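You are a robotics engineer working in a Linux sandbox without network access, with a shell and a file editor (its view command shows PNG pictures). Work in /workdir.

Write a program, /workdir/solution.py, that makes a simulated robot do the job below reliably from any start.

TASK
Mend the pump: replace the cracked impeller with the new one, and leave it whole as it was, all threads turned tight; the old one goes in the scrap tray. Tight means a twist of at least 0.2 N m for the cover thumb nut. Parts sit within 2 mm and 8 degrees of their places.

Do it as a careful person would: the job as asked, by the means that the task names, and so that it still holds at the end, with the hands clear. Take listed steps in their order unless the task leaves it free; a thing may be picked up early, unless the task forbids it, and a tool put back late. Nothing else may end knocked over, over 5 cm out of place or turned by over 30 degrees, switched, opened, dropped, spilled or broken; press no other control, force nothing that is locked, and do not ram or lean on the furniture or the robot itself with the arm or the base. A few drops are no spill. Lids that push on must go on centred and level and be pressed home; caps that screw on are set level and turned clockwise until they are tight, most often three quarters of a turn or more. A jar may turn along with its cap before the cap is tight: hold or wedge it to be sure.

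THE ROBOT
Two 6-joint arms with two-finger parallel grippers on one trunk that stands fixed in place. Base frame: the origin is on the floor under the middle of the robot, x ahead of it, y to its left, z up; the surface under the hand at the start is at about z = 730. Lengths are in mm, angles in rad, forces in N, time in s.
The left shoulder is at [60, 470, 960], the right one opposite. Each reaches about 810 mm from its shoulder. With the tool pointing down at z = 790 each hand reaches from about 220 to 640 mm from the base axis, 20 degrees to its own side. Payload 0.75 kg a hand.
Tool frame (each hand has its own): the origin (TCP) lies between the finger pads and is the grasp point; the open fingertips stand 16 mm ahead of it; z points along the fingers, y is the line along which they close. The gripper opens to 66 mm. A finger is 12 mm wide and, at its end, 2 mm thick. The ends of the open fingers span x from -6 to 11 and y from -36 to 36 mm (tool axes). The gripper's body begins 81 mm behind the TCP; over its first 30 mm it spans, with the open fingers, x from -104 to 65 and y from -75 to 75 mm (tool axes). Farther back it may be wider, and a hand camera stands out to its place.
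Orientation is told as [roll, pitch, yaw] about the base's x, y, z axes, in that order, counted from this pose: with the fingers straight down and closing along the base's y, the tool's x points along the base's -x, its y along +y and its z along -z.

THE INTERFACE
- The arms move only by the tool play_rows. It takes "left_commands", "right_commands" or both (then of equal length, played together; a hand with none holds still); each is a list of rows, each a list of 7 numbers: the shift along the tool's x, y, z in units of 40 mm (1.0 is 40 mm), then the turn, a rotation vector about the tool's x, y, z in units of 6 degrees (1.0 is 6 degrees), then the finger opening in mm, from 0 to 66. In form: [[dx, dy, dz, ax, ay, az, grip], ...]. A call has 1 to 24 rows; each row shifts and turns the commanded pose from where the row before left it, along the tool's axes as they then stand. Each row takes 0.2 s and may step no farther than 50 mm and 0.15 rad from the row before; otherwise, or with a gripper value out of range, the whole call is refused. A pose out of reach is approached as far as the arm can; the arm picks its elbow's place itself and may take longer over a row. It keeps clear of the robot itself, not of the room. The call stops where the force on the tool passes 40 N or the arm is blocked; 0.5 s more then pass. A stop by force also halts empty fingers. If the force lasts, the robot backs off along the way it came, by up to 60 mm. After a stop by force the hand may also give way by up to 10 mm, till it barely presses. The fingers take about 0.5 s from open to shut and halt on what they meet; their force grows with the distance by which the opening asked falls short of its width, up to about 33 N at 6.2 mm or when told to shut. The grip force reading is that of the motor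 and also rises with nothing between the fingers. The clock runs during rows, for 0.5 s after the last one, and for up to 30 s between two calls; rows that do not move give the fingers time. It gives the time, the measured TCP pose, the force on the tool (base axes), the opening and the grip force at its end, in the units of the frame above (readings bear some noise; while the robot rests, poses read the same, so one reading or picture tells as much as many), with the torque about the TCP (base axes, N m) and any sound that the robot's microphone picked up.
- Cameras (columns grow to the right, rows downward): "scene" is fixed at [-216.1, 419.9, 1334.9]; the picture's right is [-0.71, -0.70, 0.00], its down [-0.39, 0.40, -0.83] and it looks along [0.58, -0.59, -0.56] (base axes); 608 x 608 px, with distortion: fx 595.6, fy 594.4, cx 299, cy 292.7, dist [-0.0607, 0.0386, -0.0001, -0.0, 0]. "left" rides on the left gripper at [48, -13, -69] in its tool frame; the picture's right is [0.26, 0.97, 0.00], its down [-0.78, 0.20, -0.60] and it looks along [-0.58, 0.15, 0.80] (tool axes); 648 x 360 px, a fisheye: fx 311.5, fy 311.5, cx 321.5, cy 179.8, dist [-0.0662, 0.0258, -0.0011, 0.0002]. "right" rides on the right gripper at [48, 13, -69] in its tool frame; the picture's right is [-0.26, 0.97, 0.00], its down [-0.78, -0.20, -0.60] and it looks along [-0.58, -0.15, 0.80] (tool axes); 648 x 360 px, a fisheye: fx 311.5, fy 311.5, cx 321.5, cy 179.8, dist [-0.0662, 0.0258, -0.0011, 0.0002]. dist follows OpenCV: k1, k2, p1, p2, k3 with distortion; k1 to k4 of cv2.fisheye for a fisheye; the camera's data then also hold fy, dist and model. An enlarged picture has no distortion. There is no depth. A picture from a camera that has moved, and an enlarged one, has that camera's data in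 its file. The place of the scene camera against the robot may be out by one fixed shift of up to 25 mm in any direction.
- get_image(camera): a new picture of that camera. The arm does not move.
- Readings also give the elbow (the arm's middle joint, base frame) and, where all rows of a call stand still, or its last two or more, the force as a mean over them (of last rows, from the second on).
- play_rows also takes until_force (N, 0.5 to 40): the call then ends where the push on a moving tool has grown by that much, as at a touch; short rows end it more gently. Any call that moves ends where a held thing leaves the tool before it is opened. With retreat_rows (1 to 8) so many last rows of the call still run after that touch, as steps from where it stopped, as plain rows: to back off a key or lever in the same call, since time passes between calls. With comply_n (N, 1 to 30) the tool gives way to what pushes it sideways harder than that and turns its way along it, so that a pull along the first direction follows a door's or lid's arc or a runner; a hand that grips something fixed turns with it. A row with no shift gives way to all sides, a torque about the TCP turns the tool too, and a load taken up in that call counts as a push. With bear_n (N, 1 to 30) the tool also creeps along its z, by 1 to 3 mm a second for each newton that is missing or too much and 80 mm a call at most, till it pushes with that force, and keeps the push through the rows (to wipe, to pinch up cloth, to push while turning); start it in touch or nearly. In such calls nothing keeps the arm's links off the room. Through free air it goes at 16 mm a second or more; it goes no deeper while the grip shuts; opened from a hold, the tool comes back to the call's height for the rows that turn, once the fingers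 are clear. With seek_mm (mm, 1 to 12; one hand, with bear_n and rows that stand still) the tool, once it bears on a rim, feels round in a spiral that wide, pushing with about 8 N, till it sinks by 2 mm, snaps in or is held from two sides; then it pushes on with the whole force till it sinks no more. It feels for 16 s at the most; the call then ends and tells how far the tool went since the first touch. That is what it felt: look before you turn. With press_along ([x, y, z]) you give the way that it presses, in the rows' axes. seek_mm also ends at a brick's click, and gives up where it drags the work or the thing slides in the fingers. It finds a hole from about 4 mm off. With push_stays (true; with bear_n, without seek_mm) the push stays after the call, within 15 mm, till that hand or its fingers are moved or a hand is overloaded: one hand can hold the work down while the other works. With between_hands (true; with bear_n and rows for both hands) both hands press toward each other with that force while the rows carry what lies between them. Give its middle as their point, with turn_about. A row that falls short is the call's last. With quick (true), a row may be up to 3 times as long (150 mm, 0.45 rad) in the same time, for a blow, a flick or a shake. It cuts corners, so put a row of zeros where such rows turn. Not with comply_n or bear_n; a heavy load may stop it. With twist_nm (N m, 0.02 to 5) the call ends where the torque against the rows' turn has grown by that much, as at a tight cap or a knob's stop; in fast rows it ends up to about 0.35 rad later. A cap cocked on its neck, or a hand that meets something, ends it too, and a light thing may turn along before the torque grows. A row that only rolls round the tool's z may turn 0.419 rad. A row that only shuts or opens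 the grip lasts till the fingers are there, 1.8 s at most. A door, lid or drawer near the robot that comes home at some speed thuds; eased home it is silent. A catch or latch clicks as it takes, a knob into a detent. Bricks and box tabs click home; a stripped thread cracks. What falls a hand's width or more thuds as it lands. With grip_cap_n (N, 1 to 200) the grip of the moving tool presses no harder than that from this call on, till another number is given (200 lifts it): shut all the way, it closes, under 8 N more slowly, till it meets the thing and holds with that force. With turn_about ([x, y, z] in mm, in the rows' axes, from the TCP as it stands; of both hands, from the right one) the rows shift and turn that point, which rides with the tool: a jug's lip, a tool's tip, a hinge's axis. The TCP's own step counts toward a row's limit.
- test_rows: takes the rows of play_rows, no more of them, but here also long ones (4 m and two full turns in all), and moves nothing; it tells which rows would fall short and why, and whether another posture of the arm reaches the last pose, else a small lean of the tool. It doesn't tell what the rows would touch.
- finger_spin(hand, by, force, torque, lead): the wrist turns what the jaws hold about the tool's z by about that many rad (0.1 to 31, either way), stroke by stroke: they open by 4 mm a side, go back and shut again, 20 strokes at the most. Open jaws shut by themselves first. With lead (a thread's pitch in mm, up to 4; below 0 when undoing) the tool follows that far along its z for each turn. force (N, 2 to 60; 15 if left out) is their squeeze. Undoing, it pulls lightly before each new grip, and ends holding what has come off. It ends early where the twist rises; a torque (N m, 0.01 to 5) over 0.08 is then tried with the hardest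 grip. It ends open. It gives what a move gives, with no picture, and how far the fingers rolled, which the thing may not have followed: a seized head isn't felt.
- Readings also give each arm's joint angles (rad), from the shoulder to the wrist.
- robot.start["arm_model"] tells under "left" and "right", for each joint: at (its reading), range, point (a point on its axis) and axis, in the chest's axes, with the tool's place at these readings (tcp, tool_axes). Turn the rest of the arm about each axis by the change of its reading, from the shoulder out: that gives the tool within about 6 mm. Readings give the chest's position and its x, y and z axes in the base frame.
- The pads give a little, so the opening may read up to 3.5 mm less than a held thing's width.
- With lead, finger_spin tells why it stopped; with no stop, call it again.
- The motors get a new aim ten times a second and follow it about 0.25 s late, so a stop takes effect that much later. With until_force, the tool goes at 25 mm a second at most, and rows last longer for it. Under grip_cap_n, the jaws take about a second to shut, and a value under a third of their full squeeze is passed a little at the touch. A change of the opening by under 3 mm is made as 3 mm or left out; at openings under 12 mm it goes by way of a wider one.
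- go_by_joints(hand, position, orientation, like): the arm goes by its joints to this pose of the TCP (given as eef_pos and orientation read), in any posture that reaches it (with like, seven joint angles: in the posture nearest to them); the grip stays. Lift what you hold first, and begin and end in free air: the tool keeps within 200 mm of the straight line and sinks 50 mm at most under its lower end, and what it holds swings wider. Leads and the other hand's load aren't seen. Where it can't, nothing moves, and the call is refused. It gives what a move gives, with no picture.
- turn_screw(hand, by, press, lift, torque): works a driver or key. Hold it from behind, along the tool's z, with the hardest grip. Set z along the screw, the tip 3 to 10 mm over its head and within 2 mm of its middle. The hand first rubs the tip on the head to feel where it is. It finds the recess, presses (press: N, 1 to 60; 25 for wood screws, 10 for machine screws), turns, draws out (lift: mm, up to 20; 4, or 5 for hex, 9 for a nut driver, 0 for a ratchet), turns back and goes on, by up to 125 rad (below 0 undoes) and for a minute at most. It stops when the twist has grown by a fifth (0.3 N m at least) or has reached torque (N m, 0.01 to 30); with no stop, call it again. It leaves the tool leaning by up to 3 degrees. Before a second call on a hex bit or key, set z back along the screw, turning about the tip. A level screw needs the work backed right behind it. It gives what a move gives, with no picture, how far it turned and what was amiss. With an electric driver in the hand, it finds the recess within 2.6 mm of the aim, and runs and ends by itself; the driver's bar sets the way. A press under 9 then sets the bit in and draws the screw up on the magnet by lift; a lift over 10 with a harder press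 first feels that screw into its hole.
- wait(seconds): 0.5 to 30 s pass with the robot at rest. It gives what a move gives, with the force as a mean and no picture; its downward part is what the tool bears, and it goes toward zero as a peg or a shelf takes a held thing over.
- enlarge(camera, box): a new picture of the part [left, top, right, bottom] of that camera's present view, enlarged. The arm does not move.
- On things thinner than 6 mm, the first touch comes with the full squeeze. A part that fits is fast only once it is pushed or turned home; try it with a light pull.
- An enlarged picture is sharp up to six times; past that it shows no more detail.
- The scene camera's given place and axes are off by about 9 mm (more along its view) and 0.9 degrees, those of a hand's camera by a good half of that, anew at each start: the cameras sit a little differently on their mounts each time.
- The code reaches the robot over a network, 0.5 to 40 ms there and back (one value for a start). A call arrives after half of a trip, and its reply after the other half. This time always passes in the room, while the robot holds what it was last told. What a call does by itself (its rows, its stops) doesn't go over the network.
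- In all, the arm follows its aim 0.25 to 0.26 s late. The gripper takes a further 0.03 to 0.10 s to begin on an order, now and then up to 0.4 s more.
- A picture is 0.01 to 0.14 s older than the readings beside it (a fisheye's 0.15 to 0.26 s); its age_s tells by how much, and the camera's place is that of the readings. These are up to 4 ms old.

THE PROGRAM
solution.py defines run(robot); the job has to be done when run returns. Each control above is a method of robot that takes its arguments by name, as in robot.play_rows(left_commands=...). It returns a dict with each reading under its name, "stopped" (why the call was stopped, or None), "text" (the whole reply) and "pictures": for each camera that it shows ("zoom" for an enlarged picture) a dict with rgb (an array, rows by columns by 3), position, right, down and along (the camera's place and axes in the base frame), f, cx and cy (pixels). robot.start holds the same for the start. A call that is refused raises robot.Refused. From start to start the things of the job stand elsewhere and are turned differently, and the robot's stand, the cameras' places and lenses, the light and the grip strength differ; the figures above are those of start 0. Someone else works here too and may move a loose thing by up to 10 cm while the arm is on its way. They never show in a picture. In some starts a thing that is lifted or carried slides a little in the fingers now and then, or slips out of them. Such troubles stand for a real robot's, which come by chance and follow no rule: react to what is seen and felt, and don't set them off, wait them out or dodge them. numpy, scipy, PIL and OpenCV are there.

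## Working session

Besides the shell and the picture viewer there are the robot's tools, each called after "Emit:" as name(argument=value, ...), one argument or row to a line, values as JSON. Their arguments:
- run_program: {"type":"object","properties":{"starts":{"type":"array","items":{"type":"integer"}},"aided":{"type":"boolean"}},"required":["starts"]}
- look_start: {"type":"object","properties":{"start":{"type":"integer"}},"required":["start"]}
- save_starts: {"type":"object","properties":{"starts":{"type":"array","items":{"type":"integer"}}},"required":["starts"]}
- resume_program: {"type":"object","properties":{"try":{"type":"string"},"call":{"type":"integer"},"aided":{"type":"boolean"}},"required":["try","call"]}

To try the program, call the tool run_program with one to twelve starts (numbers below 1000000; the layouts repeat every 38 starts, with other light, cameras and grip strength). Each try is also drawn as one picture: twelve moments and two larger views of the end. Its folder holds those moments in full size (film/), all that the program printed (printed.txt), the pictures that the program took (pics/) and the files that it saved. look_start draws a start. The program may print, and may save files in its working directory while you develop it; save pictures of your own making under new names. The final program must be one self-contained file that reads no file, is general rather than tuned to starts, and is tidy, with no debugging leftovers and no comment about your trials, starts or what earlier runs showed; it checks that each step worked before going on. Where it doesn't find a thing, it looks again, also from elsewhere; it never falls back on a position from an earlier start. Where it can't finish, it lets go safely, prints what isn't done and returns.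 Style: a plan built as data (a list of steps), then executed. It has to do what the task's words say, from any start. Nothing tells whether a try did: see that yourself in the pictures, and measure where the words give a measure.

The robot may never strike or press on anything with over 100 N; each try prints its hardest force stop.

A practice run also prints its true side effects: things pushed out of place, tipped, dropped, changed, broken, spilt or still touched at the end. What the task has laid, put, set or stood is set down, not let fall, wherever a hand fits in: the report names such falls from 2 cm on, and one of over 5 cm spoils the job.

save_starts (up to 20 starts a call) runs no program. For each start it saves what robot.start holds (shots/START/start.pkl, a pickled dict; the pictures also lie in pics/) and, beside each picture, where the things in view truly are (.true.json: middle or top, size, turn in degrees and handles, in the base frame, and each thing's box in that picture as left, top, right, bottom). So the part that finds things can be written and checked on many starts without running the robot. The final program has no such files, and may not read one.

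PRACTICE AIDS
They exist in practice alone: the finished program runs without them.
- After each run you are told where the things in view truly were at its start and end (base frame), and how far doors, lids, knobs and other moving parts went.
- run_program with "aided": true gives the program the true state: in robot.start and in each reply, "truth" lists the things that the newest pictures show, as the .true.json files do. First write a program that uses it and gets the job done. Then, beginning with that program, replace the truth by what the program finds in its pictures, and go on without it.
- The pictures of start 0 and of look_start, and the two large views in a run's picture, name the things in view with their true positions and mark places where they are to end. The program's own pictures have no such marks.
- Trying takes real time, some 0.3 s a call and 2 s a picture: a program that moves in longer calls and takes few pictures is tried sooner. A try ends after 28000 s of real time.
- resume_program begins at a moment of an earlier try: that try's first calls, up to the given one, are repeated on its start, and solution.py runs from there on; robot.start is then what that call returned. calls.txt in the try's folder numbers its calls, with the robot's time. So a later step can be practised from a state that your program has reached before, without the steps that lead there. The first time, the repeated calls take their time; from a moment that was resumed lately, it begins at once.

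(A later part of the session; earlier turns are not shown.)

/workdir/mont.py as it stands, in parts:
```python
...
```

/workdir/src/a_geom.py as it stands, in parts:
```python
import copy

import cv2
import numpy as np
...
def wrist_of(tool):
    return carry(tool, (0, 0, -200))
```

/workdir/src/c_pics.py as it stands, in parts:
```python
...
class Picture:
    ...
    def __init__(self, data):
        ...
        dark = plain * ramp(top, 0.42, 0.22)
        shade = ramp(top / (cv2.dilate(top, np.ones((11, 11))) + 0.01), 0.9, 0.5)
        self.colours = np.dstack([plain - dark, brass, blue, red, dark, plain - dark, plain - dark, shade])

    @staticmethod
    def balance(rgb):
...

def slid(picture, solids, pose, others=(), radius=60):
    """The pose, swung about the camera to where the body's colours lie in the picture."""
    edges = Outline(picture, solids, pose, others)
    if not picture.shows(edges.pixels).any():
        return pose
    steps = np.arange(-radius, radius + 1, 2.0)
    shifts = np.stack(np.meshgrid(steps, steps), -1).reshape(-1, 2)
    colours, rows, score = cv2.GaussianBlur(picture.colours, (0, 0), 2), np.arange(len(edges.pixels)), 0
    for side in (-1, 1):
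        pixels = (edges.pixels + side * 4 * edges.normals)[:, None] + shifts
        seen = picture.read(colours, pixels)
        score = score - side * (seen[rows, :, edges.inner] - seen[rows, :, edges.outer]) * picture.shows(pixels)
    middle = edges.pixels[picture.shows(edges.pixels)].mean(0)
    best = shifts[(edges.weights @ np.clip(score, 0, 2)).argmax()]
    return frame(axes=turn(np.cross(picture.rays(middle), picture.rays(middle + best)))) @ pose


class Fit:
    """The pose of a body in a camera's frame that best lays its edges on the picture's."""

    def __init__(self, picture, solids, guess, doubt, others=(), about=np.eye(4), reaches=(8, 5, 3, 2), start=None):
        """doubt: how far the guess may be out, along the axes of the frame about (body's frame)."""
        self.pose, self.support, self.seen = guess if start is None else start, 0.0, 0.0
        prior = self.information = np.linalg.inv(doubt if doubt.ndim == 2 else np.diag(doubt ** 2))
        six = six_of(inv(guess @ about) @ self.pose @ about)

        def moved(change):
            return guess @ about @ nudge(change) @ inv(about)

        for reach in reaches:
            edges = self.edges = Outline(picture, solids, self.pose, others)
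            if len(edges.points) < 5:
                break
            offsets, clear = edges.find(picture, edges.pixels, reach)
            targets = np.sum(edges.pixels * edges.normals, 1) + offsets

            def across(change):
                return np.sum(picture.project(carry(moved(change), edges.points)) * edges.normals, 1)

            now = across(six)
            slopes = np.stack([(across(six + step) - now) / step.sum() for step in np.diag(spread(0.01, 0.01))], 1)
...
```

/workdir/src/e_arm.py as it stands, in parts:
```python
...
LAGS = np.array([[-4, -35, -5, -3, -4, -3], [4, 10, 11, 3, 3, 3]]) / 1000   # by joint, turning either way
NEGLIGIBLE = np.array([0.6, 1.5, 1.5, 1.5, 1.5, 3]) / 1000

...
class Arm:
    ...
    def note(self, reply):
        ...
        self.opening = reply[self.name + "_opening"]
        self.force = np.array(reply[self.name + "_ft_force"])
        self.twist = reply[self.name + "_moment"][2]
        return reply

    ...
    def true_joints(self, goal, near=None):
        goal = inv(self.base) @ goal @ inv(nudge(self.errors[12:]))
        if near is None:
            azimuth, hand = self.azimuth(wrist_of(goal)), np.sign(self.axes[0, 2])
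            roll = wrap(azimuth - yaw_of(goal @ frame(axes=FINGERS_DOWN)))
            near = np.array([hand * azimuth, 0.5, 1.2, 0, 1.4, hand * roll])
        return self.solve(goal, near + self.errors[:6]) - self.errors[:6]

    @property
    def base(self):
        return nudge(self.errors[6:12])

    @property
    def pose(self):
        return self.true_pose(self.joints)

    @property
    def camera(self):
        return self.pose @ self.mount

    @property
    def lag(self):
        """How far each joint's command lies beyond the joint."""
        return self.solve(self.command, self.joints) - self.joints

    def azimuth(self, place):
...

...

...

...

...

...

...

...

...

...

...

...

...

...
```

View /workdir/v/a.png

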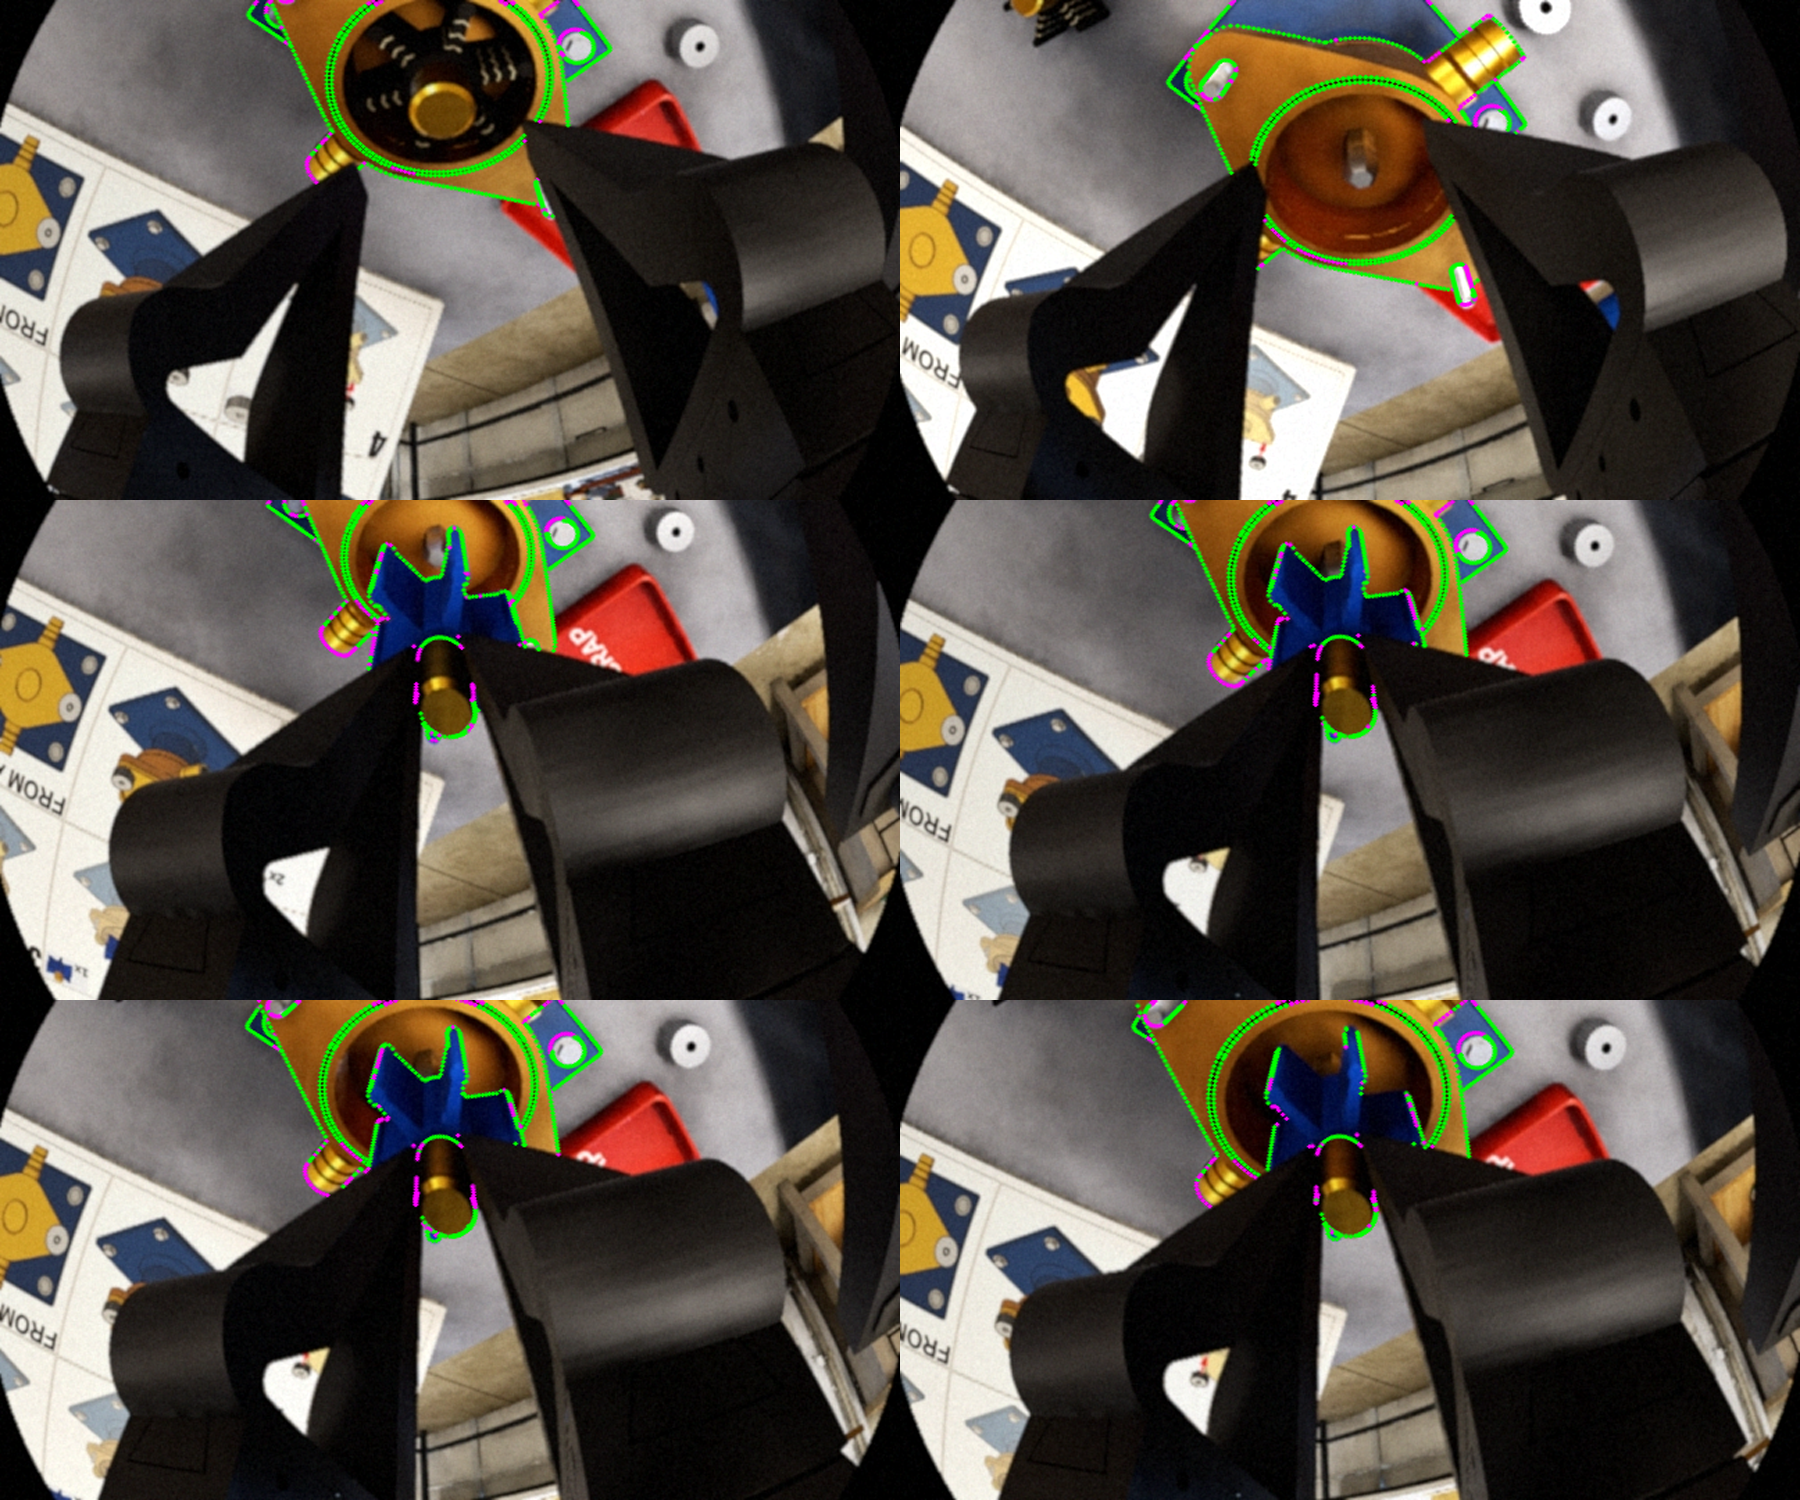

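```bash
cd /workdir && python3 - <<'E'
s=open('src/a_geom.py').read()
s=s.replace("import copy\n","import copy\nfrom dataclasses import dataclass\n")
open('src/a_geom.py','w').write(s)

s=open('src/c_pics.py').read()
s=s.replace("np.ones((11, 11))","np.ones((19, 19))")
old=s[s.index("def slid("):s.index("class Fit:")]
new='''def slid(picture, solids, pose, others=(), radius=60):
    """How well a body's colours can be laid on the picture's by swinging it about the camera, and that pose."""
    edges = Outline(picture, solids, pose, others)
    shown = picture.shows(edges.pixels)
    if not shown.any():
        return 0.0, pose
    steps = np.arange(-radius, radius + 1, 2.0)
    shifts = np.stack(np.meshgrid(steps, steps), -1).reshape(-1, 2)
    rows, score = np.arange(len(edges.pixels)), 0
    for side in (-1, 1):
        pixels = (edges.pixels + side * 3 * edges.normals)[:, None] + shifts
        seen = picture.read(picture.blurred, pixels)
        score = score - side * (seen[rows, :, edges.inner] - seen[rows, :, edges.outer]) * picture.shows(pixels)
    score = edges.weights @ np.clip(score, 0, 2) / (edges.weights.sum() + 20)
    middle = edges.pixels[shown].mean(0)
    swing = np.cross(picture.rays(middle), picture.rays(middle + shifts[score.argmax()]))
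    return score.max(), frame(axes=turn(swing)) @ pose


def plan_view(picture, camera, places, height, colour):
    """How much of a colour the picture shows at a grid of places on a level, and where it shows them at all."""
    pixels = picture.project(carry(inv(camera), places + UP * height))
    shown = picture.shows(pixels).astype(np.float32)
    return picture.read(np.ascontiguousarray(picture.colours[..., colour]), pixels) * shown, shown


def likely_places(picture, camera, marks, middle, half, count=4):
    """Places round a middle, the likeliest first, where rings of colour lie as a thing's marks say."""
    x, y = (np.arange(-h, h + 1, 2.0) for h in half)
    places = np.stack(np.meshgrid(x, y, [0.0], indexing="ij"), -1)[:, :, 0] + middle
    fault = 0
    for colour, height, inner, outer, least, most in marks:
        layer, shown = plan_view(picture, camera, places, height, colour)
        steps = np.arange(-(outer // 2), outer // 2 + 1) * 2
        radii = np.hypot(*np.meshgrid(steps, steps))
        ring = np.float32((radii >= inner) & (radii <= outer))
        layer, shown = (cv2.filter2D(image, -1, ring / ring.sum()) for image in (layer, shown))
        share = layer / (shown + 1e-3)
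        fault = fault + np.maximum(least - share, 0) + np.maximum(share - most, 0) + np.maximum(0.5 - shown, 0)
    size, found = marks[0][3], []
    score = cv2.GaussianBlur(np.exp(-6 * fault), (0, 0), size / 8 + 0.3)
    while len(found) < count and score.max() > 0.08:
        found.append(places[np.unravel_index(score.argmax(), score.shape)])
        score[np.linalg.norm(places - found[-1], axis=2) < size + 15] = 0
    return found


'''
s=s.replace(old,new)
s=s.replace("plain - dark, shade])\n","plain - dark, shade])\n        self.blurred = cv2.GaussianBlur(self.colours, (0, 0), 1.5)\n")
open('src/c_pics.py','w').write(s)

s=open('src/d_models.py').read()
s+='''

@dataclass(eq=False)
class Thing:
    name: str
    solids: list
    marks: list             # rings that give it away: colour, height, inner and outer radius, least and most share
    bulk: list              # rounded boxes that it fills: half length, half width, corner radius, height
    period: float           # the turn after which it looks the same, or 0 if it is round
    width: float = 0.0      # of what the fingers take it by
    pad_height: float = 0.0
    grip_force: float = 200.0
    pose: np.ndarray = None
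    seat: "Seat" = None     # where it sits in the pump, if it does
    lost: bool = True

    def __str__(self):
        return self.name


@dataclass(eq=False)
class Seat:
    name: str
    place: tuple            # of the part's foot, in the pump's frame
    entry: float            # how far above that the part first meets its guide
    rest: float             # how far above that it comes to rest, before any screwing
    period: float           # the turn after which the part fits the same, or 0 for any

    def __str__(self):
        return self.name


def impeller(name, colour, grip_force):
    marks = [(BRASS, 44, 0, 6, 0.6, 1), (colour, 20, 13, 28, 0.35, 1), (colour, 14, 42, 50, 0, 0.25),
             (BRASS, 44, 20, 36, 0, 0.15)]
    return Thing(name, make_impeller(colour), marks, [(29, 29, 29, 28), (9, 9, 9, 44)], np.pi / 3, 18, 36, grip_force)


def thumb_nut(name):
    marks = [(SHADE, 14, 0, 2, 0.6, 1), (SHADE, 14, 6, 10, 0, 0.15), (GREY, 14, 6, 10, 0.4, 1)]
    return Thing(name, make_nut(), marks, [(13, 13, 13, 14)], 0, 26, 7.5)


def pump_cover():
    marks = [(BRASS, 5, 0, 34, 0.85, 1), (BRASS, 5, 72, 84, 0, 0.1), (BLUE, 3, 0, 60, 0, 0.1)]
    bulk = [(38, 38, 38, 5), (22, 65, 22, 5), (15, 15, 15, 21)]
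    return Thing("cover", make_cover(), marks, bulk, np.pi, 30, 13)


def pump_body():
    marks = [(BRASS, 83, 0, 34, 0.85, 1), (BLUE, 3, 0, 60, 0.15, 1), (BRASS, 70, 80, 96, 0, 0.05)]
    bulk = [(56, 71, 3, 8), (66, 10, 1, 70), (38, 38, 38, 101), (22, 67, 22, 101)]
    return Thing("pump", make_pump(), marks, bulk, np.pi)


def scrap_tray():
    marks = [(RED, 10, 0, 42, 0.7, 1), (RED, 12, 88, 100, 0, 0.05)]
    return Thing("scrap tray", make_tray(), marks, [(50, 60, 6, 22)], np.pi)


def gap(points, pose, bulk):
    """The least distance from points (along their last axis but one) to the rounded boxes of a bulk."""
    x, y, z = np.moveaxis(carry(inv(pose), points), -1, 0)
    gaps = []
    for half_x, half_y, radius, height in bulk:
        dx, dy = np.abs(x) - half_x + radius, np.abs(y) - half_y + radius
        aside = np.hypot(np.maximum(dx, 0), np.maximum(dy, 0)) + np.minimum(np.maximum(dx, dy), 0) - radius
        gaps.append(np.maximum(aside, z - height).min(-1))
    return np.min(gaps, 0)


def hand_points(opening):
    """Points that outline a hand, in its tool frame."""
    z = np.linspace(16, -81, 11)
    back, front, out = (np.interp(-z, [-16, 15, 45, 81], values)
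                        for values in ([-1, -12, -20, -30], [9, 15, 22, 30], [1.5, 15, 33, 44]))
    half = [np.c_[x, opening / 2 + out * share, z] for x in (back, front) for share in (1, 0.3)]
    half.append([(30, 75, -81), (-30, 75, -81), (45, 30, -56), (72, 30, -60), (72, 0, -60), (-65, 25, -95),
                 (-104, 25, -95)])
    return np.vstack([*half, np.vstack(half) * (1, -1, 1)])
'''
open('src/d_models.py','w').write(s)

s=open('src/e_arm.py').read()
s=s.replace("""NEGLIGIBLE = np""","""FULL_STRETCH = 594.0
FULL_ROLL = 2.8
NEGLIGIBLE = np""")
old=s[s.index("    def azimuth("):s.index("    def fingers(self)")]
new='''    @property
    def shoulder(self):
        return carry(self.base, self.pivots[1])

    def azimuth(self, place):
        away = place - self.shoulder
        return np.arctan2(away[..., 1], away[..., 0])

    def stretch(self, tool):
        """How far the wrist has to be from the shoulder."""
        return np.linalg.norm(wrist_of(tool) - self.shoulder, axis=-1)

    def roll(self, tool):
        """How far the hand is turned from looking straight away from the shoulder."""
        return wrap(np.arctan2(-tool[..., 0, 1], tool[..., 1, 1]) - self.azimuth(wrist_of(tool)))

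    def reaches(self, tool):
        return (self.stretch(tool) <= FULL_STRETCH) & (np.abs(self.roll(tool)) <= FULL_ROLL + 0.01)

    def eased(self, tool):
        """The pose, drawn in toward the shoulder as far as the arm needs."""
        away = wrist_of(tool) - self.shoulder
        excess = np.hypot(*away[:2]) - np.sqrt((FULL_STRETCH - 4) ** 2 - away[2] ** 2)
        return frame(-max(excess, 0) * unit(away * (1, 1, 0))) @ tool

    # ---- seeing

    def look(self):
        """A picture, once the arm has come to rest. The local part of its errors fades with travel."""
        self.note(self.robot.wait(seconds=0.5))
        gone = six_of(inv(self.seen_from) @ self.reading)
        kept = np.exp(-(np.linalg.norm(gone[:3]) + 100 * np.linalg.norm(gone[3:]) + 10) / 150)
        fade = np.r_[np.ones(12), np.full(6, kept)]
        self.seen_from, self.errors = self.reading, self.errors * fade
        fresh = np.r_[np.zeros(12), spread(0.7, 0.25) ** 2] * (1 - fade ** 2)
        self.doubt = self.doubt * np.outer(fade, fade) + np.diag(fresh)
        return Picture(self.robot.get_image(camera=self.name)["pictures"][self.name])

'''
s=s.replace(old,new)
old=s[s.index("    def camera_slopes("):s.index("    def line(self")]
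new='''    def sight(self, picture, solids, pose, others, play=np.zeros(6), start=None):
        """Fit a body that has this much play about a pose; also give the errors and doubt that would follow."""
        guess = inv(self.camera) @ pose
        slopes = np.stack([six_of(inv(self.true_pose(self.joints, self.errors + step) @ self.mount @ guess) @ pose)
                           for step in np.eye(18) * 1e-4], 1) / 1e-4
        doubt = slopes @ self.doubt @ slopes.T + np.diag(play ** 2)
        if start is None and np.trace(doubt[:3, :3]) > 4 ** 2:
            start = slid(picture, solids, guess, others, 50)[1]
        fit = Fit(picture, solids, guess, doubt, others, start=start,
                  reaches=(8, 5, 3, 2) if start is None else (14, 10, 8, 5, 3, 2))
        gain = self.doubt @ slopes.T @ np.linalg.inv(doubt)
        fit.lesson = (self.errors + gain @ six_of(inv(guess) @ fit.pose),
                      self.doubt - gain @ (doubt - fit.doubt) @ gain.T)
        return fit

    def learn(self, fit):
        """Correct the arm's errors by a sighting, and tell where the body is."""
        self.errors, self.doubt = fit.lesson
        return self.camera @ fit.pose

    # ---- moving

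    def play(self, poses, grips=None, **options):
        """Command these poses, a row each; tell whether they ran to their end or met the twist asked."""
        for k in range(0, len(poses), 24):
            rows = []
            for n, pose in enumerate(poses[k:k + 24], k):
                step = six_of(inv(self.command) @ pose)
                self.command, self.grip = pose, float(grips[n]) if grips else self.grip
                rows.append([*np.round(step / spread(40, 6), 6).tolist(), self.grip])
            reply = self.note(self.robot.play_rows(**{self.name + "_commands": rows}, **options))
            if reply["stopped"] or "out of reach" in reply["text"]:
                say('STOP', reply["stopped"] or reply["text"][-420:-150])  #D
                self.command = self.reading
                if "twist_nm" in options and "torque" in (reply["stopped"] or ""):
                    return False
                raise Trouble(reply["stopped"] or "a pose is out of reach")
        return True

'''
s=s.replace(old,new)
s=s.replace("""            azimuth, hand = self.azimuth(wrist_of(goal)), np.sign(self.axes[0, 2])
            roll = wrap(azimuth - yaw_of(goal @ frame(axes=FINGERS_DOWN)))
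            near = np.array([hand * azimuth, 0.5, 1.2, 0, 1.4, hand * roll])
        return self.solve(goal, near + self.errors[:6]) - self.errors[:6]
""","""            hand = np.sign(self.axes[0, 2])
            near = np.array([hand * self.azimuth(wrist_of(goal)), 0.5, 1.2, 0, 1.4, -hand * self.roll(goal)])
        return self.solve(inv(self.base) @ goal @ inv(nudge(self.errors[12:])), near + self.errors[:6]) - self.errors[:6]
""").replace("""        goal = inv(self.base) @ goal @ inv(nudge(self.errors[12:]))
        if near""","        if near")
s=s.replace("""        done = self.play(poses + poses[-1:], **options)
        if done and free:""","""        self.play(poses + poses[-1:], **options)
        if free:""").replace("""LAGS - 0.025, LAGS + 0.025)
        return done
""","""LAGS - 0.025, LAGS + 0.025)
""")
s=s.replace("""        if self.stretch(goal) > 592:""","""        if self.stretch(goal) > FULL_STRETCH + 7:""").replace("        return self.shift(np.where(np.abs(change) < NEGLIGIBLE, 0","        self.shift(np.where(np.abs(change) < NEGLIGIBLE, 0")
s=s.replace("""                say('   settled', count, miss[:3], np.degrees(miss[3:]))
                return np.abs(miss / within).max()""","""                say('   settled', count, miss[:3], np.degrees(miss[3:]))  #D
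                return count""")
s=s.replace("""bounds of the goal.\"\"\"""","""bounds; tell how many moves it took.\"\"\"""")
s=s.replace("""    def squeeze(self, opening):""","""    def squeeze(self, opening, **options):""").replace("[self.grip] * len(poses) + [opening])","[self.grip] * len(poses) + [opening], **options)")
s=s.replace("""        self.force = np.array(reply[self.name + "_ft_force"])
""","")
open('src/e_arm.py','w').write(s)
s=open('src/a_geom.py').read()
s=s.replace("    return carry(tool, (0, 0, -200))","    return tool[..., :3, 3] - 200 * tool[..., :3, 2]")
open('src/a_geom.py','w').write(s)
E
cat > t13.py <<'E'
# detection test on all saved starts (hand cameras only)
from dv import *
import pickle
def whole():
    p=pump_body(); p.solids=p.solids+placed(make_cover(),frame((0,0,80)))+sum([placed(make_nut(),frame((0,s*54,85))) for s in(-1,1)],[]); return p
T=[whole(),impeller('new impeller',BLUE,5),scrap_tray()]
class R: pass
for s in range(int(sys.argv[1]),int(sys.argv[2])):
    R.start=pickle.load(open(f'shots/{s}/start.pkl','rb')); tr={}
    for f in glob.glob(f'shots/{s}/**/*.true.json',recursive=True):
        J=json.load(open(f)); J=J if isinstance(J,list) else J.get('things',J)
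        for t in J: tr[t['name']]=t
    out=[]
    for h in('left','right'):
        a=Arm(R,h); p=Picture(R.start['pictures'][h]); a.find_mount(p)
        for th in T:
            t=tr.get({'pump':'pump cover'}.get(th.name,th.name)); t0=time.time(); res=[]
            for pl in likely_places(p,a.camera,th.marks,np.array([400,50,730.]),(250,450)):
                oth=[a.fingers()]
                sc,st,yaw=max(((*slid(p,th.solids,inv(a.camera)@upright(pl,y),oth,12),y) for y in np.arange(0,th.period-.01,.26)),key=lambda x:x[0])
                f=a.sight(p,th.solids,upright(pl,yaw),oth,spread((15,15,.3),(.2,.2,15)),st)
                P=a.true_pose(a.joints,f.lesson[0])@a.mount@f.pose
                d=np.linalg.norm(P[:2,3]-t['centre'][:2]) if t else -1
                res.append(f"{'*' if f.good else ''}{f.support:.2f}/{f.seen:.0f} d{d:.0f} y{np.degrees(wrap(yaw_of(P)-np.radians(t['yaw']+90),th.period)) if t else 0:.0f}")
            if res: out.append(f"{h[0]}:{th.name[:4]} "+', '.join(res))
    print(s,' | '.join(out),flush=True)
E
(python3 t13.py 0 19 > o1.txt 2>&1 &  python3 t13.py 19 38 > o2.txt 2>&1; wait); cat o1.txt o2.txt
```

```text
0 l:pump *0.78/297 d12 y-4, 0.13/176 d322 y59, 0.19/135 d372 y20, 0.10/214 d34 y-86 | l:new  0.41/91 d365 y-13, 0.20/161 d307 y23, 0.39/81 d380 y-6, 0.31/69 d398 y-22 | l:scra *0.90/68 d13 y85, 0.37/71 d60 y86, *0.62/45 d51 y86, 0.27/58 d65 y-3 | r:pump *0.80/283 d15 y-0, 0.17/387 d280 y29, 0.15/262 d216 y63, 0.24/209 d423 y-39 | r:new  *0.79/55 d18 y-3, 0.22/118 d365 y19, 0.23/116 d361 y9, 0.21/120 d359 y18 | r:scra 0.58/25 d22 y-0, 0.55/26 d59 y1, 0.39/23 d43 y2
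1 l:pump 0.00/0 d337 y0, 0.16/194 d205 y-84 | l:new  0.24/106 d205 y-7, 0.26/147 d129 y-19, 0.00/0 d356 y22, 0.28/145 d138 y-9 | l:scra *0.83/64 d6 y-88, 0.36/59 d54 y-88, 0.15/61 d60 y5, 0.41/47 d67 y-87 | r:pump 0.15/296 d210 y-65, 0.21/362 d220 y-62, *0.81/333 d27 y-2, 0.15/169 d403 y32 | r:new  0.27/96 d354 y11, 0.28/95 d356 y12, 0.20/69 d164 y25, 0.26/148 d115 y-12 | r:scra *0.87/35 d14 y86, 0.48/20 d36 y-2, 0.41/27 d81 y87, 0.53/21 d51 y-3
2 l:pump *0.86/357 d18 y-4 | l:new  0.13/99 d696 y4, 0.17/96 d715 y11, 0.14/155 d281 y27, 0.00/0 d369 y-22 | l:scra *0.79/66 d18 y87, 0.38/73 d50 y87, 0.38/102 d64 y87, 0.09/60 d68 y-65 | r:pump *0.84/385 d3 y-1, 0.16/366 d263 y-63, 0.16/302 d235 y-58, 0.14/169 d428 y57 | r:new  0.14/136 d223 y2, 0.40/90 d399 y-7, 0.25/101 d390 y26, 0.20/101 d380 y8 | r:scra *0.81/37 d26 y87, 0.54/23 d82 y88, *0.79/37 d31 y89, 0.42/23 d58 y-4
3 l:pump *0.90/246 d9 y1, 0.18/129 d400 y-67, 0.23/155 d353 y75, 0.14/371 d44 y88 | l:new  0.33/126 d173 y-20, 0.21/119 d200 y5, 0.30/120 d160 y26, 0.35/125 d172 y-18 | l:scra *0.86/48 d18 y89, 0.25/46 d59 y1, 0.36/51 d72 y88, 0.28/40 d43 y-0 | r:pump *0.84/355 d7 y-3, 0.11/156 d447 y85 | r:new  *0.89/137 d15 y-3, 0.20/142 d88 y-15, 0.29/149 d169 y6, 0.29/144 d168 y6 | r:scra *0.87/38 d19 y89, 0.10/71 d62 y89, 0.35/33 d68 y-1, 0.11/73 d73 y-5
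4 l:new  0.28/136 d106 y11, *0.82/70 d39 y0, 0.26/131 d96 y15, *0.80/71 d23 y0 | l:scra *0.89/60 d22 y-89, 0.37/54 d76 y-87, 0.27/64 d37 y-88, 0.25/49 d76 y4 | r:pump 0.24/306 d276 y-58, 0.20/298 d222 y-46, *0.87/268 d19 y1 | r:new  *0.87/143 d8 y-2, 0.27/141 d169 y-25, 0.15/83 d123 y-1, 0.18/93 d215 y3 | r:scra *0.87/45 d21 y89, 0.59/24 d71 y89, *0.50/47 d37 y88, *0.86/45 d50 y88
5 l:pump 0.14/158 d268 y35 | l:new  *0.80/120 d22 y0, 0.28/149 d144 y-7, 0.30/120 d202 y9, 0.26/148 d138 y-7 | l:scra *0.98/59 d21 y-89, 0.35/66 d72 y-90, 0.25/64 d49 y-89, 0.13/57 d54 y-22 | r:pump 0.17/309 d246 y-67, *0.86/374 d19 y3, 0.19/143 d419 y-65, 0.16/221 d442 y-55 | r:new  *0.94/142 d10 y1, 0.30/101 d84 y8, 0.27/141 d128 y18, 0.27/97 d91 y-27 | r:scra *0.91/44 d12 y-88, 0.42/35 d38 y-90, 0.37/29 d58 y2, 0.18/47 d73 y-80
6 l:pump *0.83/282 d3 y0, 0.10/82 d373 y29, 0.23/326 d39 y38 | l:new  *0.80/90 d15 y2, 0.14/131 d240 y-22, 0.19/53 d199 y6, 0.18/126 d211 y19 | l:scra *1.01/46 d9 y-88, 0.34/63 d62 y1, 0.27/55 d53 y3, *0.64/35 d45 y-89 | r:pump 0.23/313 d314 y-58, *0.91/279 d15 y1, 0.20/341 d269 y-80, 0.15/158 d420 y-55 | r:new  *0.89/130 d11 y-1, 0.33/145 d247 y-14, 0.22/94 d142 y-20, 0.11/90 d193 y-24 | r:scra *0.77/43 d2 y89, 0.44/35 d45 y89, 0.31/31 d57 y-88, *0.55/39 d50 y89
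7 l:pump 0.22/363 d21 y-2, 0.12/111 d298 y0 | l:new  0.23/137 d100 y10, 0.12/87 d671 y29, 0.17/93 d150 y-6, 0.12/90 d652 y28 | l:scra *0.97/54 d11 y89, 0.39/50 d70 y88, 0.28/69 d55 y-89, 0.24/48 d61 y-89 | r:pump 0.21/298 d287 y44 | r:new  0.36/130 d120 y-10, 0.27/110 d151 y19, *0.82/69 d9 y-2, 0.35/129 d134 y-9 | r:scra 0.34/23 d26 y-90
8 l:pump *0.86/322 d22 y4, 0.22/303 d32 y-45, 0.31/317 d65 y2, 0.31/320 d72 y-85 | l:new  0.31/121 d156 y-8, 0.24/114 d232 y13, 0.26/112 d218 y-7, 0.16/100 d324 y7 | l:scra *0.99/44 d34 y-88, 0.31/44 d110 y8, 0.26/45 d69 y2, 0.30/51 d36 y4 | r:pump 0.10/197 d396 y24 | r:new  0.32/119 d144 y-1, *0.92/144 d2 y3, 0.32/116 d149 y-1, 0.13/53 d260 y-21 | r:scra 0.71/21 d43 y4, 0.60/21 d76 y4, 0.16/22 d63 y4
9 l:pump 0.22/172 d394 y-26, 0.19/211 d346 y-62 | l:new  *0.80/111 d17 y-3, 0.32/116 d109 y29, 0.32/63 d77 y15, 0.34/62 d67 y14 | l:scra *0.96/43 d12 y86, 0.37/43 d50 y85, *0.56/38 d69 y86, 0.24/45 d50 y-5 | r:pump *0.87/431 d5 y1, 0.34/297 d37 y-90 | r:new  *0.87/178 d6 y1, 0.20/161 d76 y1, 0.30/146 d118 y3, 0.33/83 d292 y-3 | r:scra *0.81/46 d7 y-89, 0.38/53 d49 y2, 0.45/35 d65 y88, 0.34/45 d58 y-40
10 l:pump *0.81/270 d11 y-0, 0.20/190 d52 y-45, 0.15/117 d409 y-29, 0.25/157 d267 y-5 | l:new  *0.77/117 d26 y3, 0.31/52 d233 y7, 0.27/65 d164 y15, 0.21/60 d213 y23 | l:scra *0.89/73 d40 y-88, 0.26/58 d61 y2, 0.29/71 d51 y1, 0.22/31 d95 y-11 | r:pump *0.82/385 d5 y-1, 0.22/361 d325 y-41, 0.20/208 d262 y9, 0.23/192 d450 y-47 | r:new  *0.89/170 d7 y-2, 0.13/169 d101 y18, 0.20/104 d228 y-26, 0.11/106 d242 y1 | r:scra *0.76/46 d21 y89, 0.29/25 d36 y1, 0.15/49 d65 y88
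11 l:pump *0.83/318 d8 y0, 0.13/174 d193 y-52 | l:new  0.34/151 d184 y-15, 0.23/105 d208 y-8, 0.19/137 d227 y23, 0.22/101 d207 y-10 | l:scra 1.00/24 d10 y90, 0.28/22 d41 y-90, 0.32/26 d75 y1, 0.20/26 d60 y-1 | r:pump *0.88/398 d6 y-2, 0.20/321 d298 y50, 0.13/257 d210 y63, 0.25/301 d41 y87 | r:new  *0.92/148 d7 y-3, 0.16/139 d112 y-11, 0.20/108 d204 y21, 0.22/106 d214 y-15
12 l:pump *0.82/288 d8 y-1, 0.21/375 d40 y0, 0.16/248 d323 y89 | l:new  0.19/139 d215 y25, 0.34/103 d362 y-29, 0.19/135 d201 y25, 0.35/122 d198 y17 | l:scra *1.01/45 d13 y89, 0.41/48 d59 y88, *0.57/32 d54 y89, 0.12/58 d68 y-1 | r:pump *0.90/348 d11 y-1, 0.22/266 d361 y-61, 0.20/255 d308 y-59, 0.15/287 d323 y-63 | r:new  *0.91/169 d10 y-1, 0.16/125 d139 y-7, 0.33/87 d340 y-4, 0.27/159 d189 y29 | r:scra *0.81/50 d27 y90, *0.62/48 d66 y-86, *0.59/36 d28 y-88, 0.24/42 d74 y87
13 l:pump *0.86/319 d8 y4, 0.14/136 d255 y-55, 0.21/125 d396 y-87, 0.36/197 d42 y-87 | l:new  *0.85/108 d33 y5, 0.27/100 d264 y15, 0.19/138 d175 y-13, 0.27/97 d269 y14 | l:scra *0.97/37 d22 y-85, 0.42/25 d54 y4, 0.40/51 d68 y-86, 0.52/24 d70 y7 | r:pump *0.90/423 d7 y2, 0.20/322 d262 y44, 0.18/159 d232 y56, 0.10/133 d440 y-75 | r:new  *0.95/134 d2 y1, 0.27/86 d264 y-25, 0.19/144 d113 y-9, 0.20/97 d251 y-28 | r:scra *0.87/34 d4 y-89, 0.33/44 d48 y-87, 0.44/28 d55 y-81, 0.69/28 d49 y-89
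14 l:pump *0.81/379 d10 y-1, 0.26/318 d22 y-77, 0.23/330 d72 y-0 | l:new  0.21/123 d112 y27, 0.31/122 d78 y19, 0.20/125 d102 y27, 0.33/121 d88 y19 | l:scra *0.83/51 d14 y89, 0.19/34 d69 y-1, 0.28/47 d47 y89 | r:pump *0.88/332 d11 y2, 0.21/302 d266 y-45, 0.20/298 d225 y-42, 0.12/173 d394 y11 | r:new  *0.88/84 d11 y1, 0.31/89 d135 y13, 0.25/92 d336 y1, 0.29/138 d44 y-15 | r:scra *0.78/37 d23 y90, 0.23/41 d76 y0, 0.36/37 d81 y88, 0.39/45 d55 y-0
15 l:pump *0.77/278 d10 y1 | l:new  *0.71/110 d37 y0, 0.20/126 d202 y-6, 0.12/140 d161 y23, 0.00/7 d86 y23 | l:scra 0.26/44 d44 y-2 | r:pump *0.86/431 d5 y1, 0.12/291 d252 y65, 0.21/314 d276 y48, 0.17/299 d215 y65 | r:new  *0.82/137 d15 y-0, 0.15/162 d139 y-13, 0.23/101 d140 y-10, 0.25/107 d118 y-21 | r:scra 0.54/27 d16 y-3, 0.22/40 d39 y-31, 0.23/25 d68 y-1, 0.25/54 d55 y-1
16 l:pump 0.22/160 d202 y-32, 0.17/153 d328 y14, *0.87/368 d13 y-1 | l:new  *0.81/110 d8 y1, 0.22/104 d220 y-23, 0.24/101 d269 y2, 0.26/143 d167 y-21 | l:scra *0.98/56 d7 y-89, 0.39/53 d66 y-89, 0.26/72 d48 y-90, 0.13/55 d57 y47 | r:pump 0.25/266 d262 y-46, 0.17/215 d203 y66, 0.17/292 d225 y51, *0.91/260 d29 y-2 | r:new  *0.79/120 d41 y1, 0.25/86 d280 y-25, 0.36/95 d149 y23, 0.23/116 d115 y9 | r:scra 0.62/29 d39 y-87, 0.87/30 d58 y-90, 0.22/46 d75 y-84, 0.59/17 d90 y3
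17 l:pump *0.83/215 d16 y2 | l:new  0.18/95 d194 y-3, 0.18/122 d236 y16, 0.19/98 d204 y-2, 0.00/0 d129 y27 | l:scra *0.89/63 d25 y89, 0.36/56 d88 y-90, 0.32/68 d25 y90, 0.20/50 d67 y-1 | r:pump 0.23/348 d235 y68, 0.24/298 d9 y-0, 0.32/309 d254 y-14 | r:new  *0.92/130 d21 y-1, 0.20/86 d144 y-29, 0.29/133 d186 y27, 0.24/133 d169 y-9 | r:scra *0.85/32 d24 y89, *0.78/31 d64 y-88, 0.15/40 d47 y-51, *0.59/36 d64 y-1
18 l:pump 0.27/253 d37 y-14 | l:new  *0.83/110 d24 y3, 0.30/132 d110 y18, 0.16/84 d130 y2, 0.26/78 d59 y26 | l:scra *0.81/54 d16 y-87, 0.36/50 d57 y-87, 0.32/57 d57 y-88, 0.09/45 d74 y75 | r:pump *0.88/318 d18 y2, 0.23/159 d426 y-41 | r:new  *0.88/134 d4 y-0, 0.24/115 d83 y-23, 0.32/132 d152 y-12, 0.15/98 d109 y-2 | r:scra *0.92/32 d16 y90, 0.24/31 d58 y-59, 0.14/46 d50 y-36, 0.19/40 d70 y-3
19 l:pump 0.30/244 d263 y13, *0.94/122 d10 y0 | l:new  0.26/74 d238 y-19, 0.29/51 d311 y-16, 0.16/64 d305 y24, 0.28/96 d199 y-16 | l:scra *0.63/33 d2 y-0, 0.19/86 d59 y-1, 0.27/32 d49 y-1, 0.37/71 d52 y-89 | r:pump *0.83/207 d5 y2, 0.24/426 d248 y-89, 0.19/252 d199 y65, 0.12/323 d354 y-29 | r:new  0.37/113 d283 y12, 0.14/120 d272 y-14, *0.79/52 d19 y1, 0.19/138 d216 y-14 | r:scra 0.66/21 d39 y-2, 0.38/15 d92 y-3, 0.03/47 d40 y6
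20 l:pump 0.23/174 d343 y-59, 0.21/171 d384 y-57, *0.87/229 d16 y0 | l:new  *0.88/123 d10 y-1, 0.42/74 d98 y29, 0.24/115 d164 y28, 0.17/83 d141 y-15 | l:scra *0.99/52 d2 y90, *0.99/52 d34 y89, 0.33/57 d62 y89, 0.16/42 d55 y79 | r:pump 0.19/282 d240 y-59, 0.21/158 d423 y-48, *0.46/187 d25 y89, 0.21/142 d401 y-43 | r:new  *0.89/135 d12 y1, 0.22/110 d176 y30, 0.23/77 d142 y-14, 0.23/112 d159 y-27 | r:scra 0.28/18 d25 y60
21 l:pump *0.83/277 d6 y-1, 0.13/89 d407 y29, 0.31/288 d35 y21, 0.14/88 d381 y-47 | l:new  0.18/128 d206 y-2, 0.18/127 d191 y18, 0.17/120 d212 y-7 | l:scra *0.94/69 d18 y-89, 0.38/63 d72 y-88, 0.35/83 d42 y-90, *0.53/40 d49 y-1 | r:pump *0.88/423 d6 y2, 0.25/305 d307 y-49, 0.17/157 d446 y18, 0.21/168 d496 y-26 | r:new  0.12/150 d166 y6, 0.26/105 d414 y-15, 0.12/152 d159 y7, 0.30/120 d142 y-12 | r:scra *0.86/45 d4 y-88, 0.23/44 d52 y44, 0.44/35 d61 y-88, 0.34/47 d46 y-2
22 l:pump *0.88/265 d6 y-0, 0.21/231 d374 y71, 0.31/178 d333 y9 | l:new  *0.88/126 d8 y-0, 0.27/140 d160 y-5, 0.23/131 d235 y-24, 0.21/89 d368 y-12 | l:scra 0.69/27 d18 y88, 0.99/28 d31 y87, 0.27/46 d76 y-2, 0.25/46 d79 y-2 | r:pump 0.23/288 d36 y88, *0.89/261 d12 y1, 0.12/231 d377 y-84, 0.18/279 d293 y51 | r:new  *0.76/181 d4 y-0, 0.34/138 d167 y-15, 0.13/88 d152 y22, 0.10/145 d141 y-8 | r:scra *0.94/54 d3 y89, 0.32/55 d46 y88, 0.34/57 d60 y87, 0.11/53 d50 y7
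23 l:pump *0.81/298 d4 y-0, 0.31/196 d35 y-89 | l:new  0.20/70 d447 y14, 0.20/134 d137 y-30, 0.22/77 d442 y30, 0.23/74 d447 y-1 | l:scra *0.93/53 d19 y90, *0.54/52 d66 y90, 0.41/55 d54 y-90, 0.17/40 d36 y-41 | r:pump *0.89/441 d5 y-1, 0.23/375 d216 y45, 0.25/193 d208 y-34, 0.16/220 d363 y-31 | r:new  0.43/90 d285 y11, 0.21/157 d201 y-17, 0.21/101 d169 y-25, 0.20/39 d120 y28 | r:scra *0.76/49 d15 y89, 0.37/45 d66 y85, 0.35/34 d72 y-1, 0.38/27 d66 y-3
24 l:pump *0.90/270 d16 y-3, 0.18/194 d349 y30, 0.20/141 d338 y-61, 0.35/217 d35 y86 | l:new  *0.79/64 d9 y-2, 0.30/125 d101 y23, 0.16/84 d152 y3, 0.31/124 d117 y23 | l:scra *0.98/49 d22 y88, 0.36/45 d79 y87, 0.41/50 d36 y88, 0.29/37 d73 y-88 | r:pump *0.89/407 d4 y-2, 0.20/284 d320 y32 | r:new  0.24/157 d120 y-17, 0.16/154 d157 y-0, 0.23/115 d174 y21, 0.31/87 d194 y1 | r:scra *0.87/34 d15 y-88, 0.25/27 d70 y4, 0.30/49 d50 y-1
25 l:pump *0.86/328 d8 y3 | l:new  *0.88/122 d13 y2, 0.35/49 d314 y-11, 0.20/136 d90 y3, 0.37/52 d294 y-25 | l:scra *0.99/49 d10 y-87, 0.39/50 d53 y-88, *0.56/32 d59 y-88, 0.13/51 d60 y3 | r:pump *0.87/385 d8 y5, 0.23/311 d276 y33, 0.15/309 d241 y55, 0.20/169 d395 y-86 | r:new  *0.67/84 d22 y5, 0.41/85 d356 y22, 0.25/104 d186 y-13, 0.21/153 d128 y18 | r:scra *0.90/30 d17 y-86, 0.24/51 d41 y3, 0.34/48 d46 y-84, 0.16/30 d58 y-46
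26 l:pump 0.20/109 d309 y-7, *0.85/417 d8 y0 | l:new  *0.76/98 d7 y-2, 0.15/152 d300 y-9, 0.21/158 d251 y-4, 0.31/119 d193 y-21 | l:scra *0.92/74 d11 y-90, 0.41/68 d70 y-90, 0.34/91 d42 y-89, 0.10/58 d63 y-27 | r:pump *0.87/398 d8 y-0, 0.28/296 d305 y55, 0.15/165 d423 y-56, 0.31/274 d25 y-89 | r:new  *0.92/142 d8 y-1, 0.16/147 d191 y-14, 0.39/123 d261 y19, 0.24/99 d242 y23 | r:scra *0.76/37 d3 y89, 0.30/27 d64 y-82, 0.36/43 d46 y89
27 l:pump *0.79/280 d5 y1 | l:new  0.34/117 d212 y11, 0.19/55 d311 y-9, 0.34/118 d205 y10, 0.20/89 d208 y-10 | l:scra 0.40/60 d10 y2, 0.15/28 d61 y29, 0.49/30 d51 y-89, 0.39/49 d53 y-86 | r:pump *0.91/267 d6 y-1, 0.15/209 d452 y-58, 0.36/218 d33 y89, 0.18/157 d422 y-60 | r:new  *0.90/153 d1 y-2, 0.23/129 d189 y15, 0.23/49 d161 y-20, 0.13/128 d154 y-12 | r:scra *0.83/33 d16 y90, *0.83/32 d48 y88, *0.56/33 d34 y-90, 0.29/43 d56 y85
28 l:pump *0.85/207 d7 y0, 0.21/143 d273 y32 | l:new  *0.78/111 d11 y-0, 0.21/119 d137 y-1, 0.23/91 d143 y3, 0.25/91 d155 y4 | l:scra *0.92/45 d10 y-89, *0.55/32 d48 y-88, 0.40/56 d62 y-89, 0.13/68 d67 y-1 | r:pump *0.88/447 d7 y1, 0.17/335 d268 y-17, 0.22/206 d264 y-38, 0.28/205 d217 y-42 | r:new  *0.86/83 d12 y-0, 0.18/154 d108 y-21, 0.21/108 d130 y28, 0.28/22 d146 y-2 | r:scra 0.66/30 d33 y88, 0.23/27 d80 y14, 0.24/23 d60 y33, 0.18/39 d37 y-3
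29 l:pump *0.87/295 d14 y3, 0.22/149 d343 y75, 0.17/103 d388 y-15, 0.36/340 d63 y-89 | l:new  *0.67/102 d32 y-1, 0.26/128 d221 y4, 0.20/121 d282 y-3, 0.25/72 d201 y-19 | l:scra *0.96/49 d30 y-89, 0.37/56 d93 y-89, 0.32/52 d24 y-87, 0.25/49 d68 y-0 | r:pump 0.23/338 d257 y-50, 0.21/173 d209 y51 | r:new  *0.90/159 d18 y-1, 0.24/154 d203 y23, 0.24/153 d212 y24, 0.27/98 d296 y-16 | r:scra *0.64/35 d35 y1, *0.91/32 d42 y-89, *0.58/36 d80 y1, *0.66/33 d68 y89
30 l:pump *0.79/354 d10 y2, 0.23/271 d297 y-55, 0.17/182 d325 y-33, 0.20/284 d252 y-51 | l:new  *0.70/111 d16 y1, 0.23/141 d214 y-6, *0.56/49 d331 y-15, 0.28/86 d432 y-2 | l:scra *0.97/51 d15 y-88, 0.38/50 d49 y-88, 0.30/63 d55 y-88, 0.15/48 d71 y2 | r:pump *0.86/419 d8 y1, 0.19/315 d267 y45, 0.16/255 d295 y-65, 0.13/104 d473 y-66 | r:new  *0.83/145 d16 y1, 0.21/143 d220 y-7, 0.18/142 d185 y15, 0.17/141 d190 y11 | r:scra *0.78/45 d16 y-89, *0.71/44 d57 y-86, *0.51/31 d39 y-80, 0.32/37 d66 y2
31 l:pump 0.23/198 d226 y1, *0.81/138 d3 y-1, 0.35/99 d278 y-21, 0.14/157 d210 y-9 | l:new  0.18/53 d303 y-9, 0.31/53 d291 y-24, 0.20/83 d190 y-21, 0.25/81 d213 y-21 | l:scra 0.59/27 d12 y-0, 0.42/23 d54 y1, *0.67/35 d54 y-1 | r:pump 0.18/318 d274 y-66, 0.21/263 d264 y-47, 0.27/274 d27 y-48, 0.18/152 d419 y-51 | r:new  *0.83/147 d13 y2, 0.19/137 d185 y-17, 0.16/82 d162 y10, 0.23/99 d262 y17 | r:scra *0.73/39 d4 y-88, *0.53/31 d50 y-87, 0.36/30 d69 y2, 0.45/23 d65 y3
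32 l:pump *0.88/464 d5 y2, 0.08/138 d339 y3, 0.13/84 d389 y-19, 0.09/177 d322 y22 | l:new  0.14/156 d182 y9, 0.28/157 d172 y-21, 0.17/158 d175 y-20, 0.00/0 d607 y-20 | l:scra *0.89/61 d11 y-88, 0.35/60 d57 y-88, 0.41/61 d55 y-88, 0.28/75 d47 y4 | r:pump *0.85/307 d4 y-0, 0.22/234 d262 y70, 0.25/344 d313 y-31, 0.09/196 d447 y-82 | r:new  *0.88/136 d8 y-0, 0.13/148 d108 y4, 0.20/109 d199 y-9, 0.16/146 d122 y6 | r:scra *0.67/30 d11 y-90, 0.61/29 d40 y3, 0.43/21 d48 y8, 0.18/37 d66 y5
33 l:pump *0.84/210 d9 y2, 0.16/197 d393 y36 | l:new  *0.76/62 d15 y2, 0.21/119 d220 y-23, 0.29/115 d359 y-6, 0.30/129 d200 y6 | l:scra 0.72/29 d16 y2, 0.37/35 d63 y3, 0.31/32 d35 y2, 0.14/70 d59 y2 | r:pump *0.88/441 d8 y0, 0.24/291 d284 y49, 0.14/236 d260 y61, 0.11/129 d411 y-73 | r:new  *0.86/136 d13 y-1, 0.23/95 d323 y29, 0.19/145 d181 y21, 0.30/100 d256 y16 | r:scra *0.88/36 d23 y90, 0.33/37 d77 y-90, 0.71/29 d45 y-89, 0.38/36 d56 y87
34 l:pump 0.24/321 d43 y-86 | l:new  0.25/139 d96 y-16, 0.15/91 d136 y19, 0.29/82 d148 y-16, 0.25/140 d112 y-11 | l:scra *0.87/59 d16 y-87, 0.38/54 d45 y-85, 0.29/63 d69 y-87, 0.13/55 d55 y-55 | r:pump 0.15/185 d427 y65, 0.22/364 d23 y-1 | r:new  0.38/123 d161 y16, 0.28/145 d114 y6, 0.16/117 d129 y19, 0.20/96 d167 y0 | r:scra *0.95/40 d12 y89, *0.55/30 d59 y89, *0.47/47 d37 y-89, *0.96/40 d37 y89
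35 l:new  0.34/95 d245 y7, 0.33/92 d250 y7, 0.32/87 d228 y11, 0.31/71 d319 y-4 | l:scra 1.00/18 d28 y-3 | r:pump *0.89/286 d14 y1, 0.22/357 d305 y45, 0.15/327 d213 y73, 0.14/269 d400 y-28 | r:new  *0.75/169 d19 y-0, 0.24/121 d244 y26, 0.18/117 d263 y-5, 0.29/90 d106 y-23 | r:scra 0.70/26 d22 y89, 0.18/45 d77 y-0
36 l:pump *0.81/273 d9 y-1, 0.20/164 d252 y-12, 0.23/361 d32 y0, 0.10/237 d334 y39 | l:new  0.19/140 d139 y-11, 0.22/98 d329 y8, 0.25/54 d355 y-24, 0.19/81 d408 y-24 | l:scra *0.98/53 d5 y-89, 0.32/48 d58 y-89, *0.50/36 d54 y-88, 0.08/50 d52 y-37 | r:pump *0.79/297 d8 y-2, 0.18/371 d291 y10, 0.18/389 d236 y-46, 0.15/315 d377 y-29 | r:new  0.41/104 d452 y-3, 0.21/115 d359 y-28, 0.15/114 d373 y9, 0.21/117 d359 y-29 | r:scra 0.76/29 d24 y86, 0.13/46 d73 y-26, 0.59/30 d23 y87, 0.38/39 d86 y88
37 l:pump *0.86/343 d7 y2, 0.16/116 d410 y47, 0.15/156 d376 y13, 0.36/197 d33 y-88 | l:new  0.15/147 d164 y-17, 0.17/144 d143 y28 | l:scra *0.94/42 d15 y-87, *0.54/31 d42 y-88, 0.12/33 d58 y33, 0.40/53 d67 y-90 | r:pump *0.89/432 d1 y-2, 0.25/281 d339 y-58, 0.23/302 d312 y31, 0.16/170 d401 y-29 | r:new  0.24/150 d120 y5, 0.25/86 d440 y-19, 0.17/147 d154 y27, 0.30/92 d406 y-4 | r:scra *0.73/47 d26 y90, 0.35/45 d76 y-89, 0.22/37 d39 y-78, 0.32/46 d48 y89
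```

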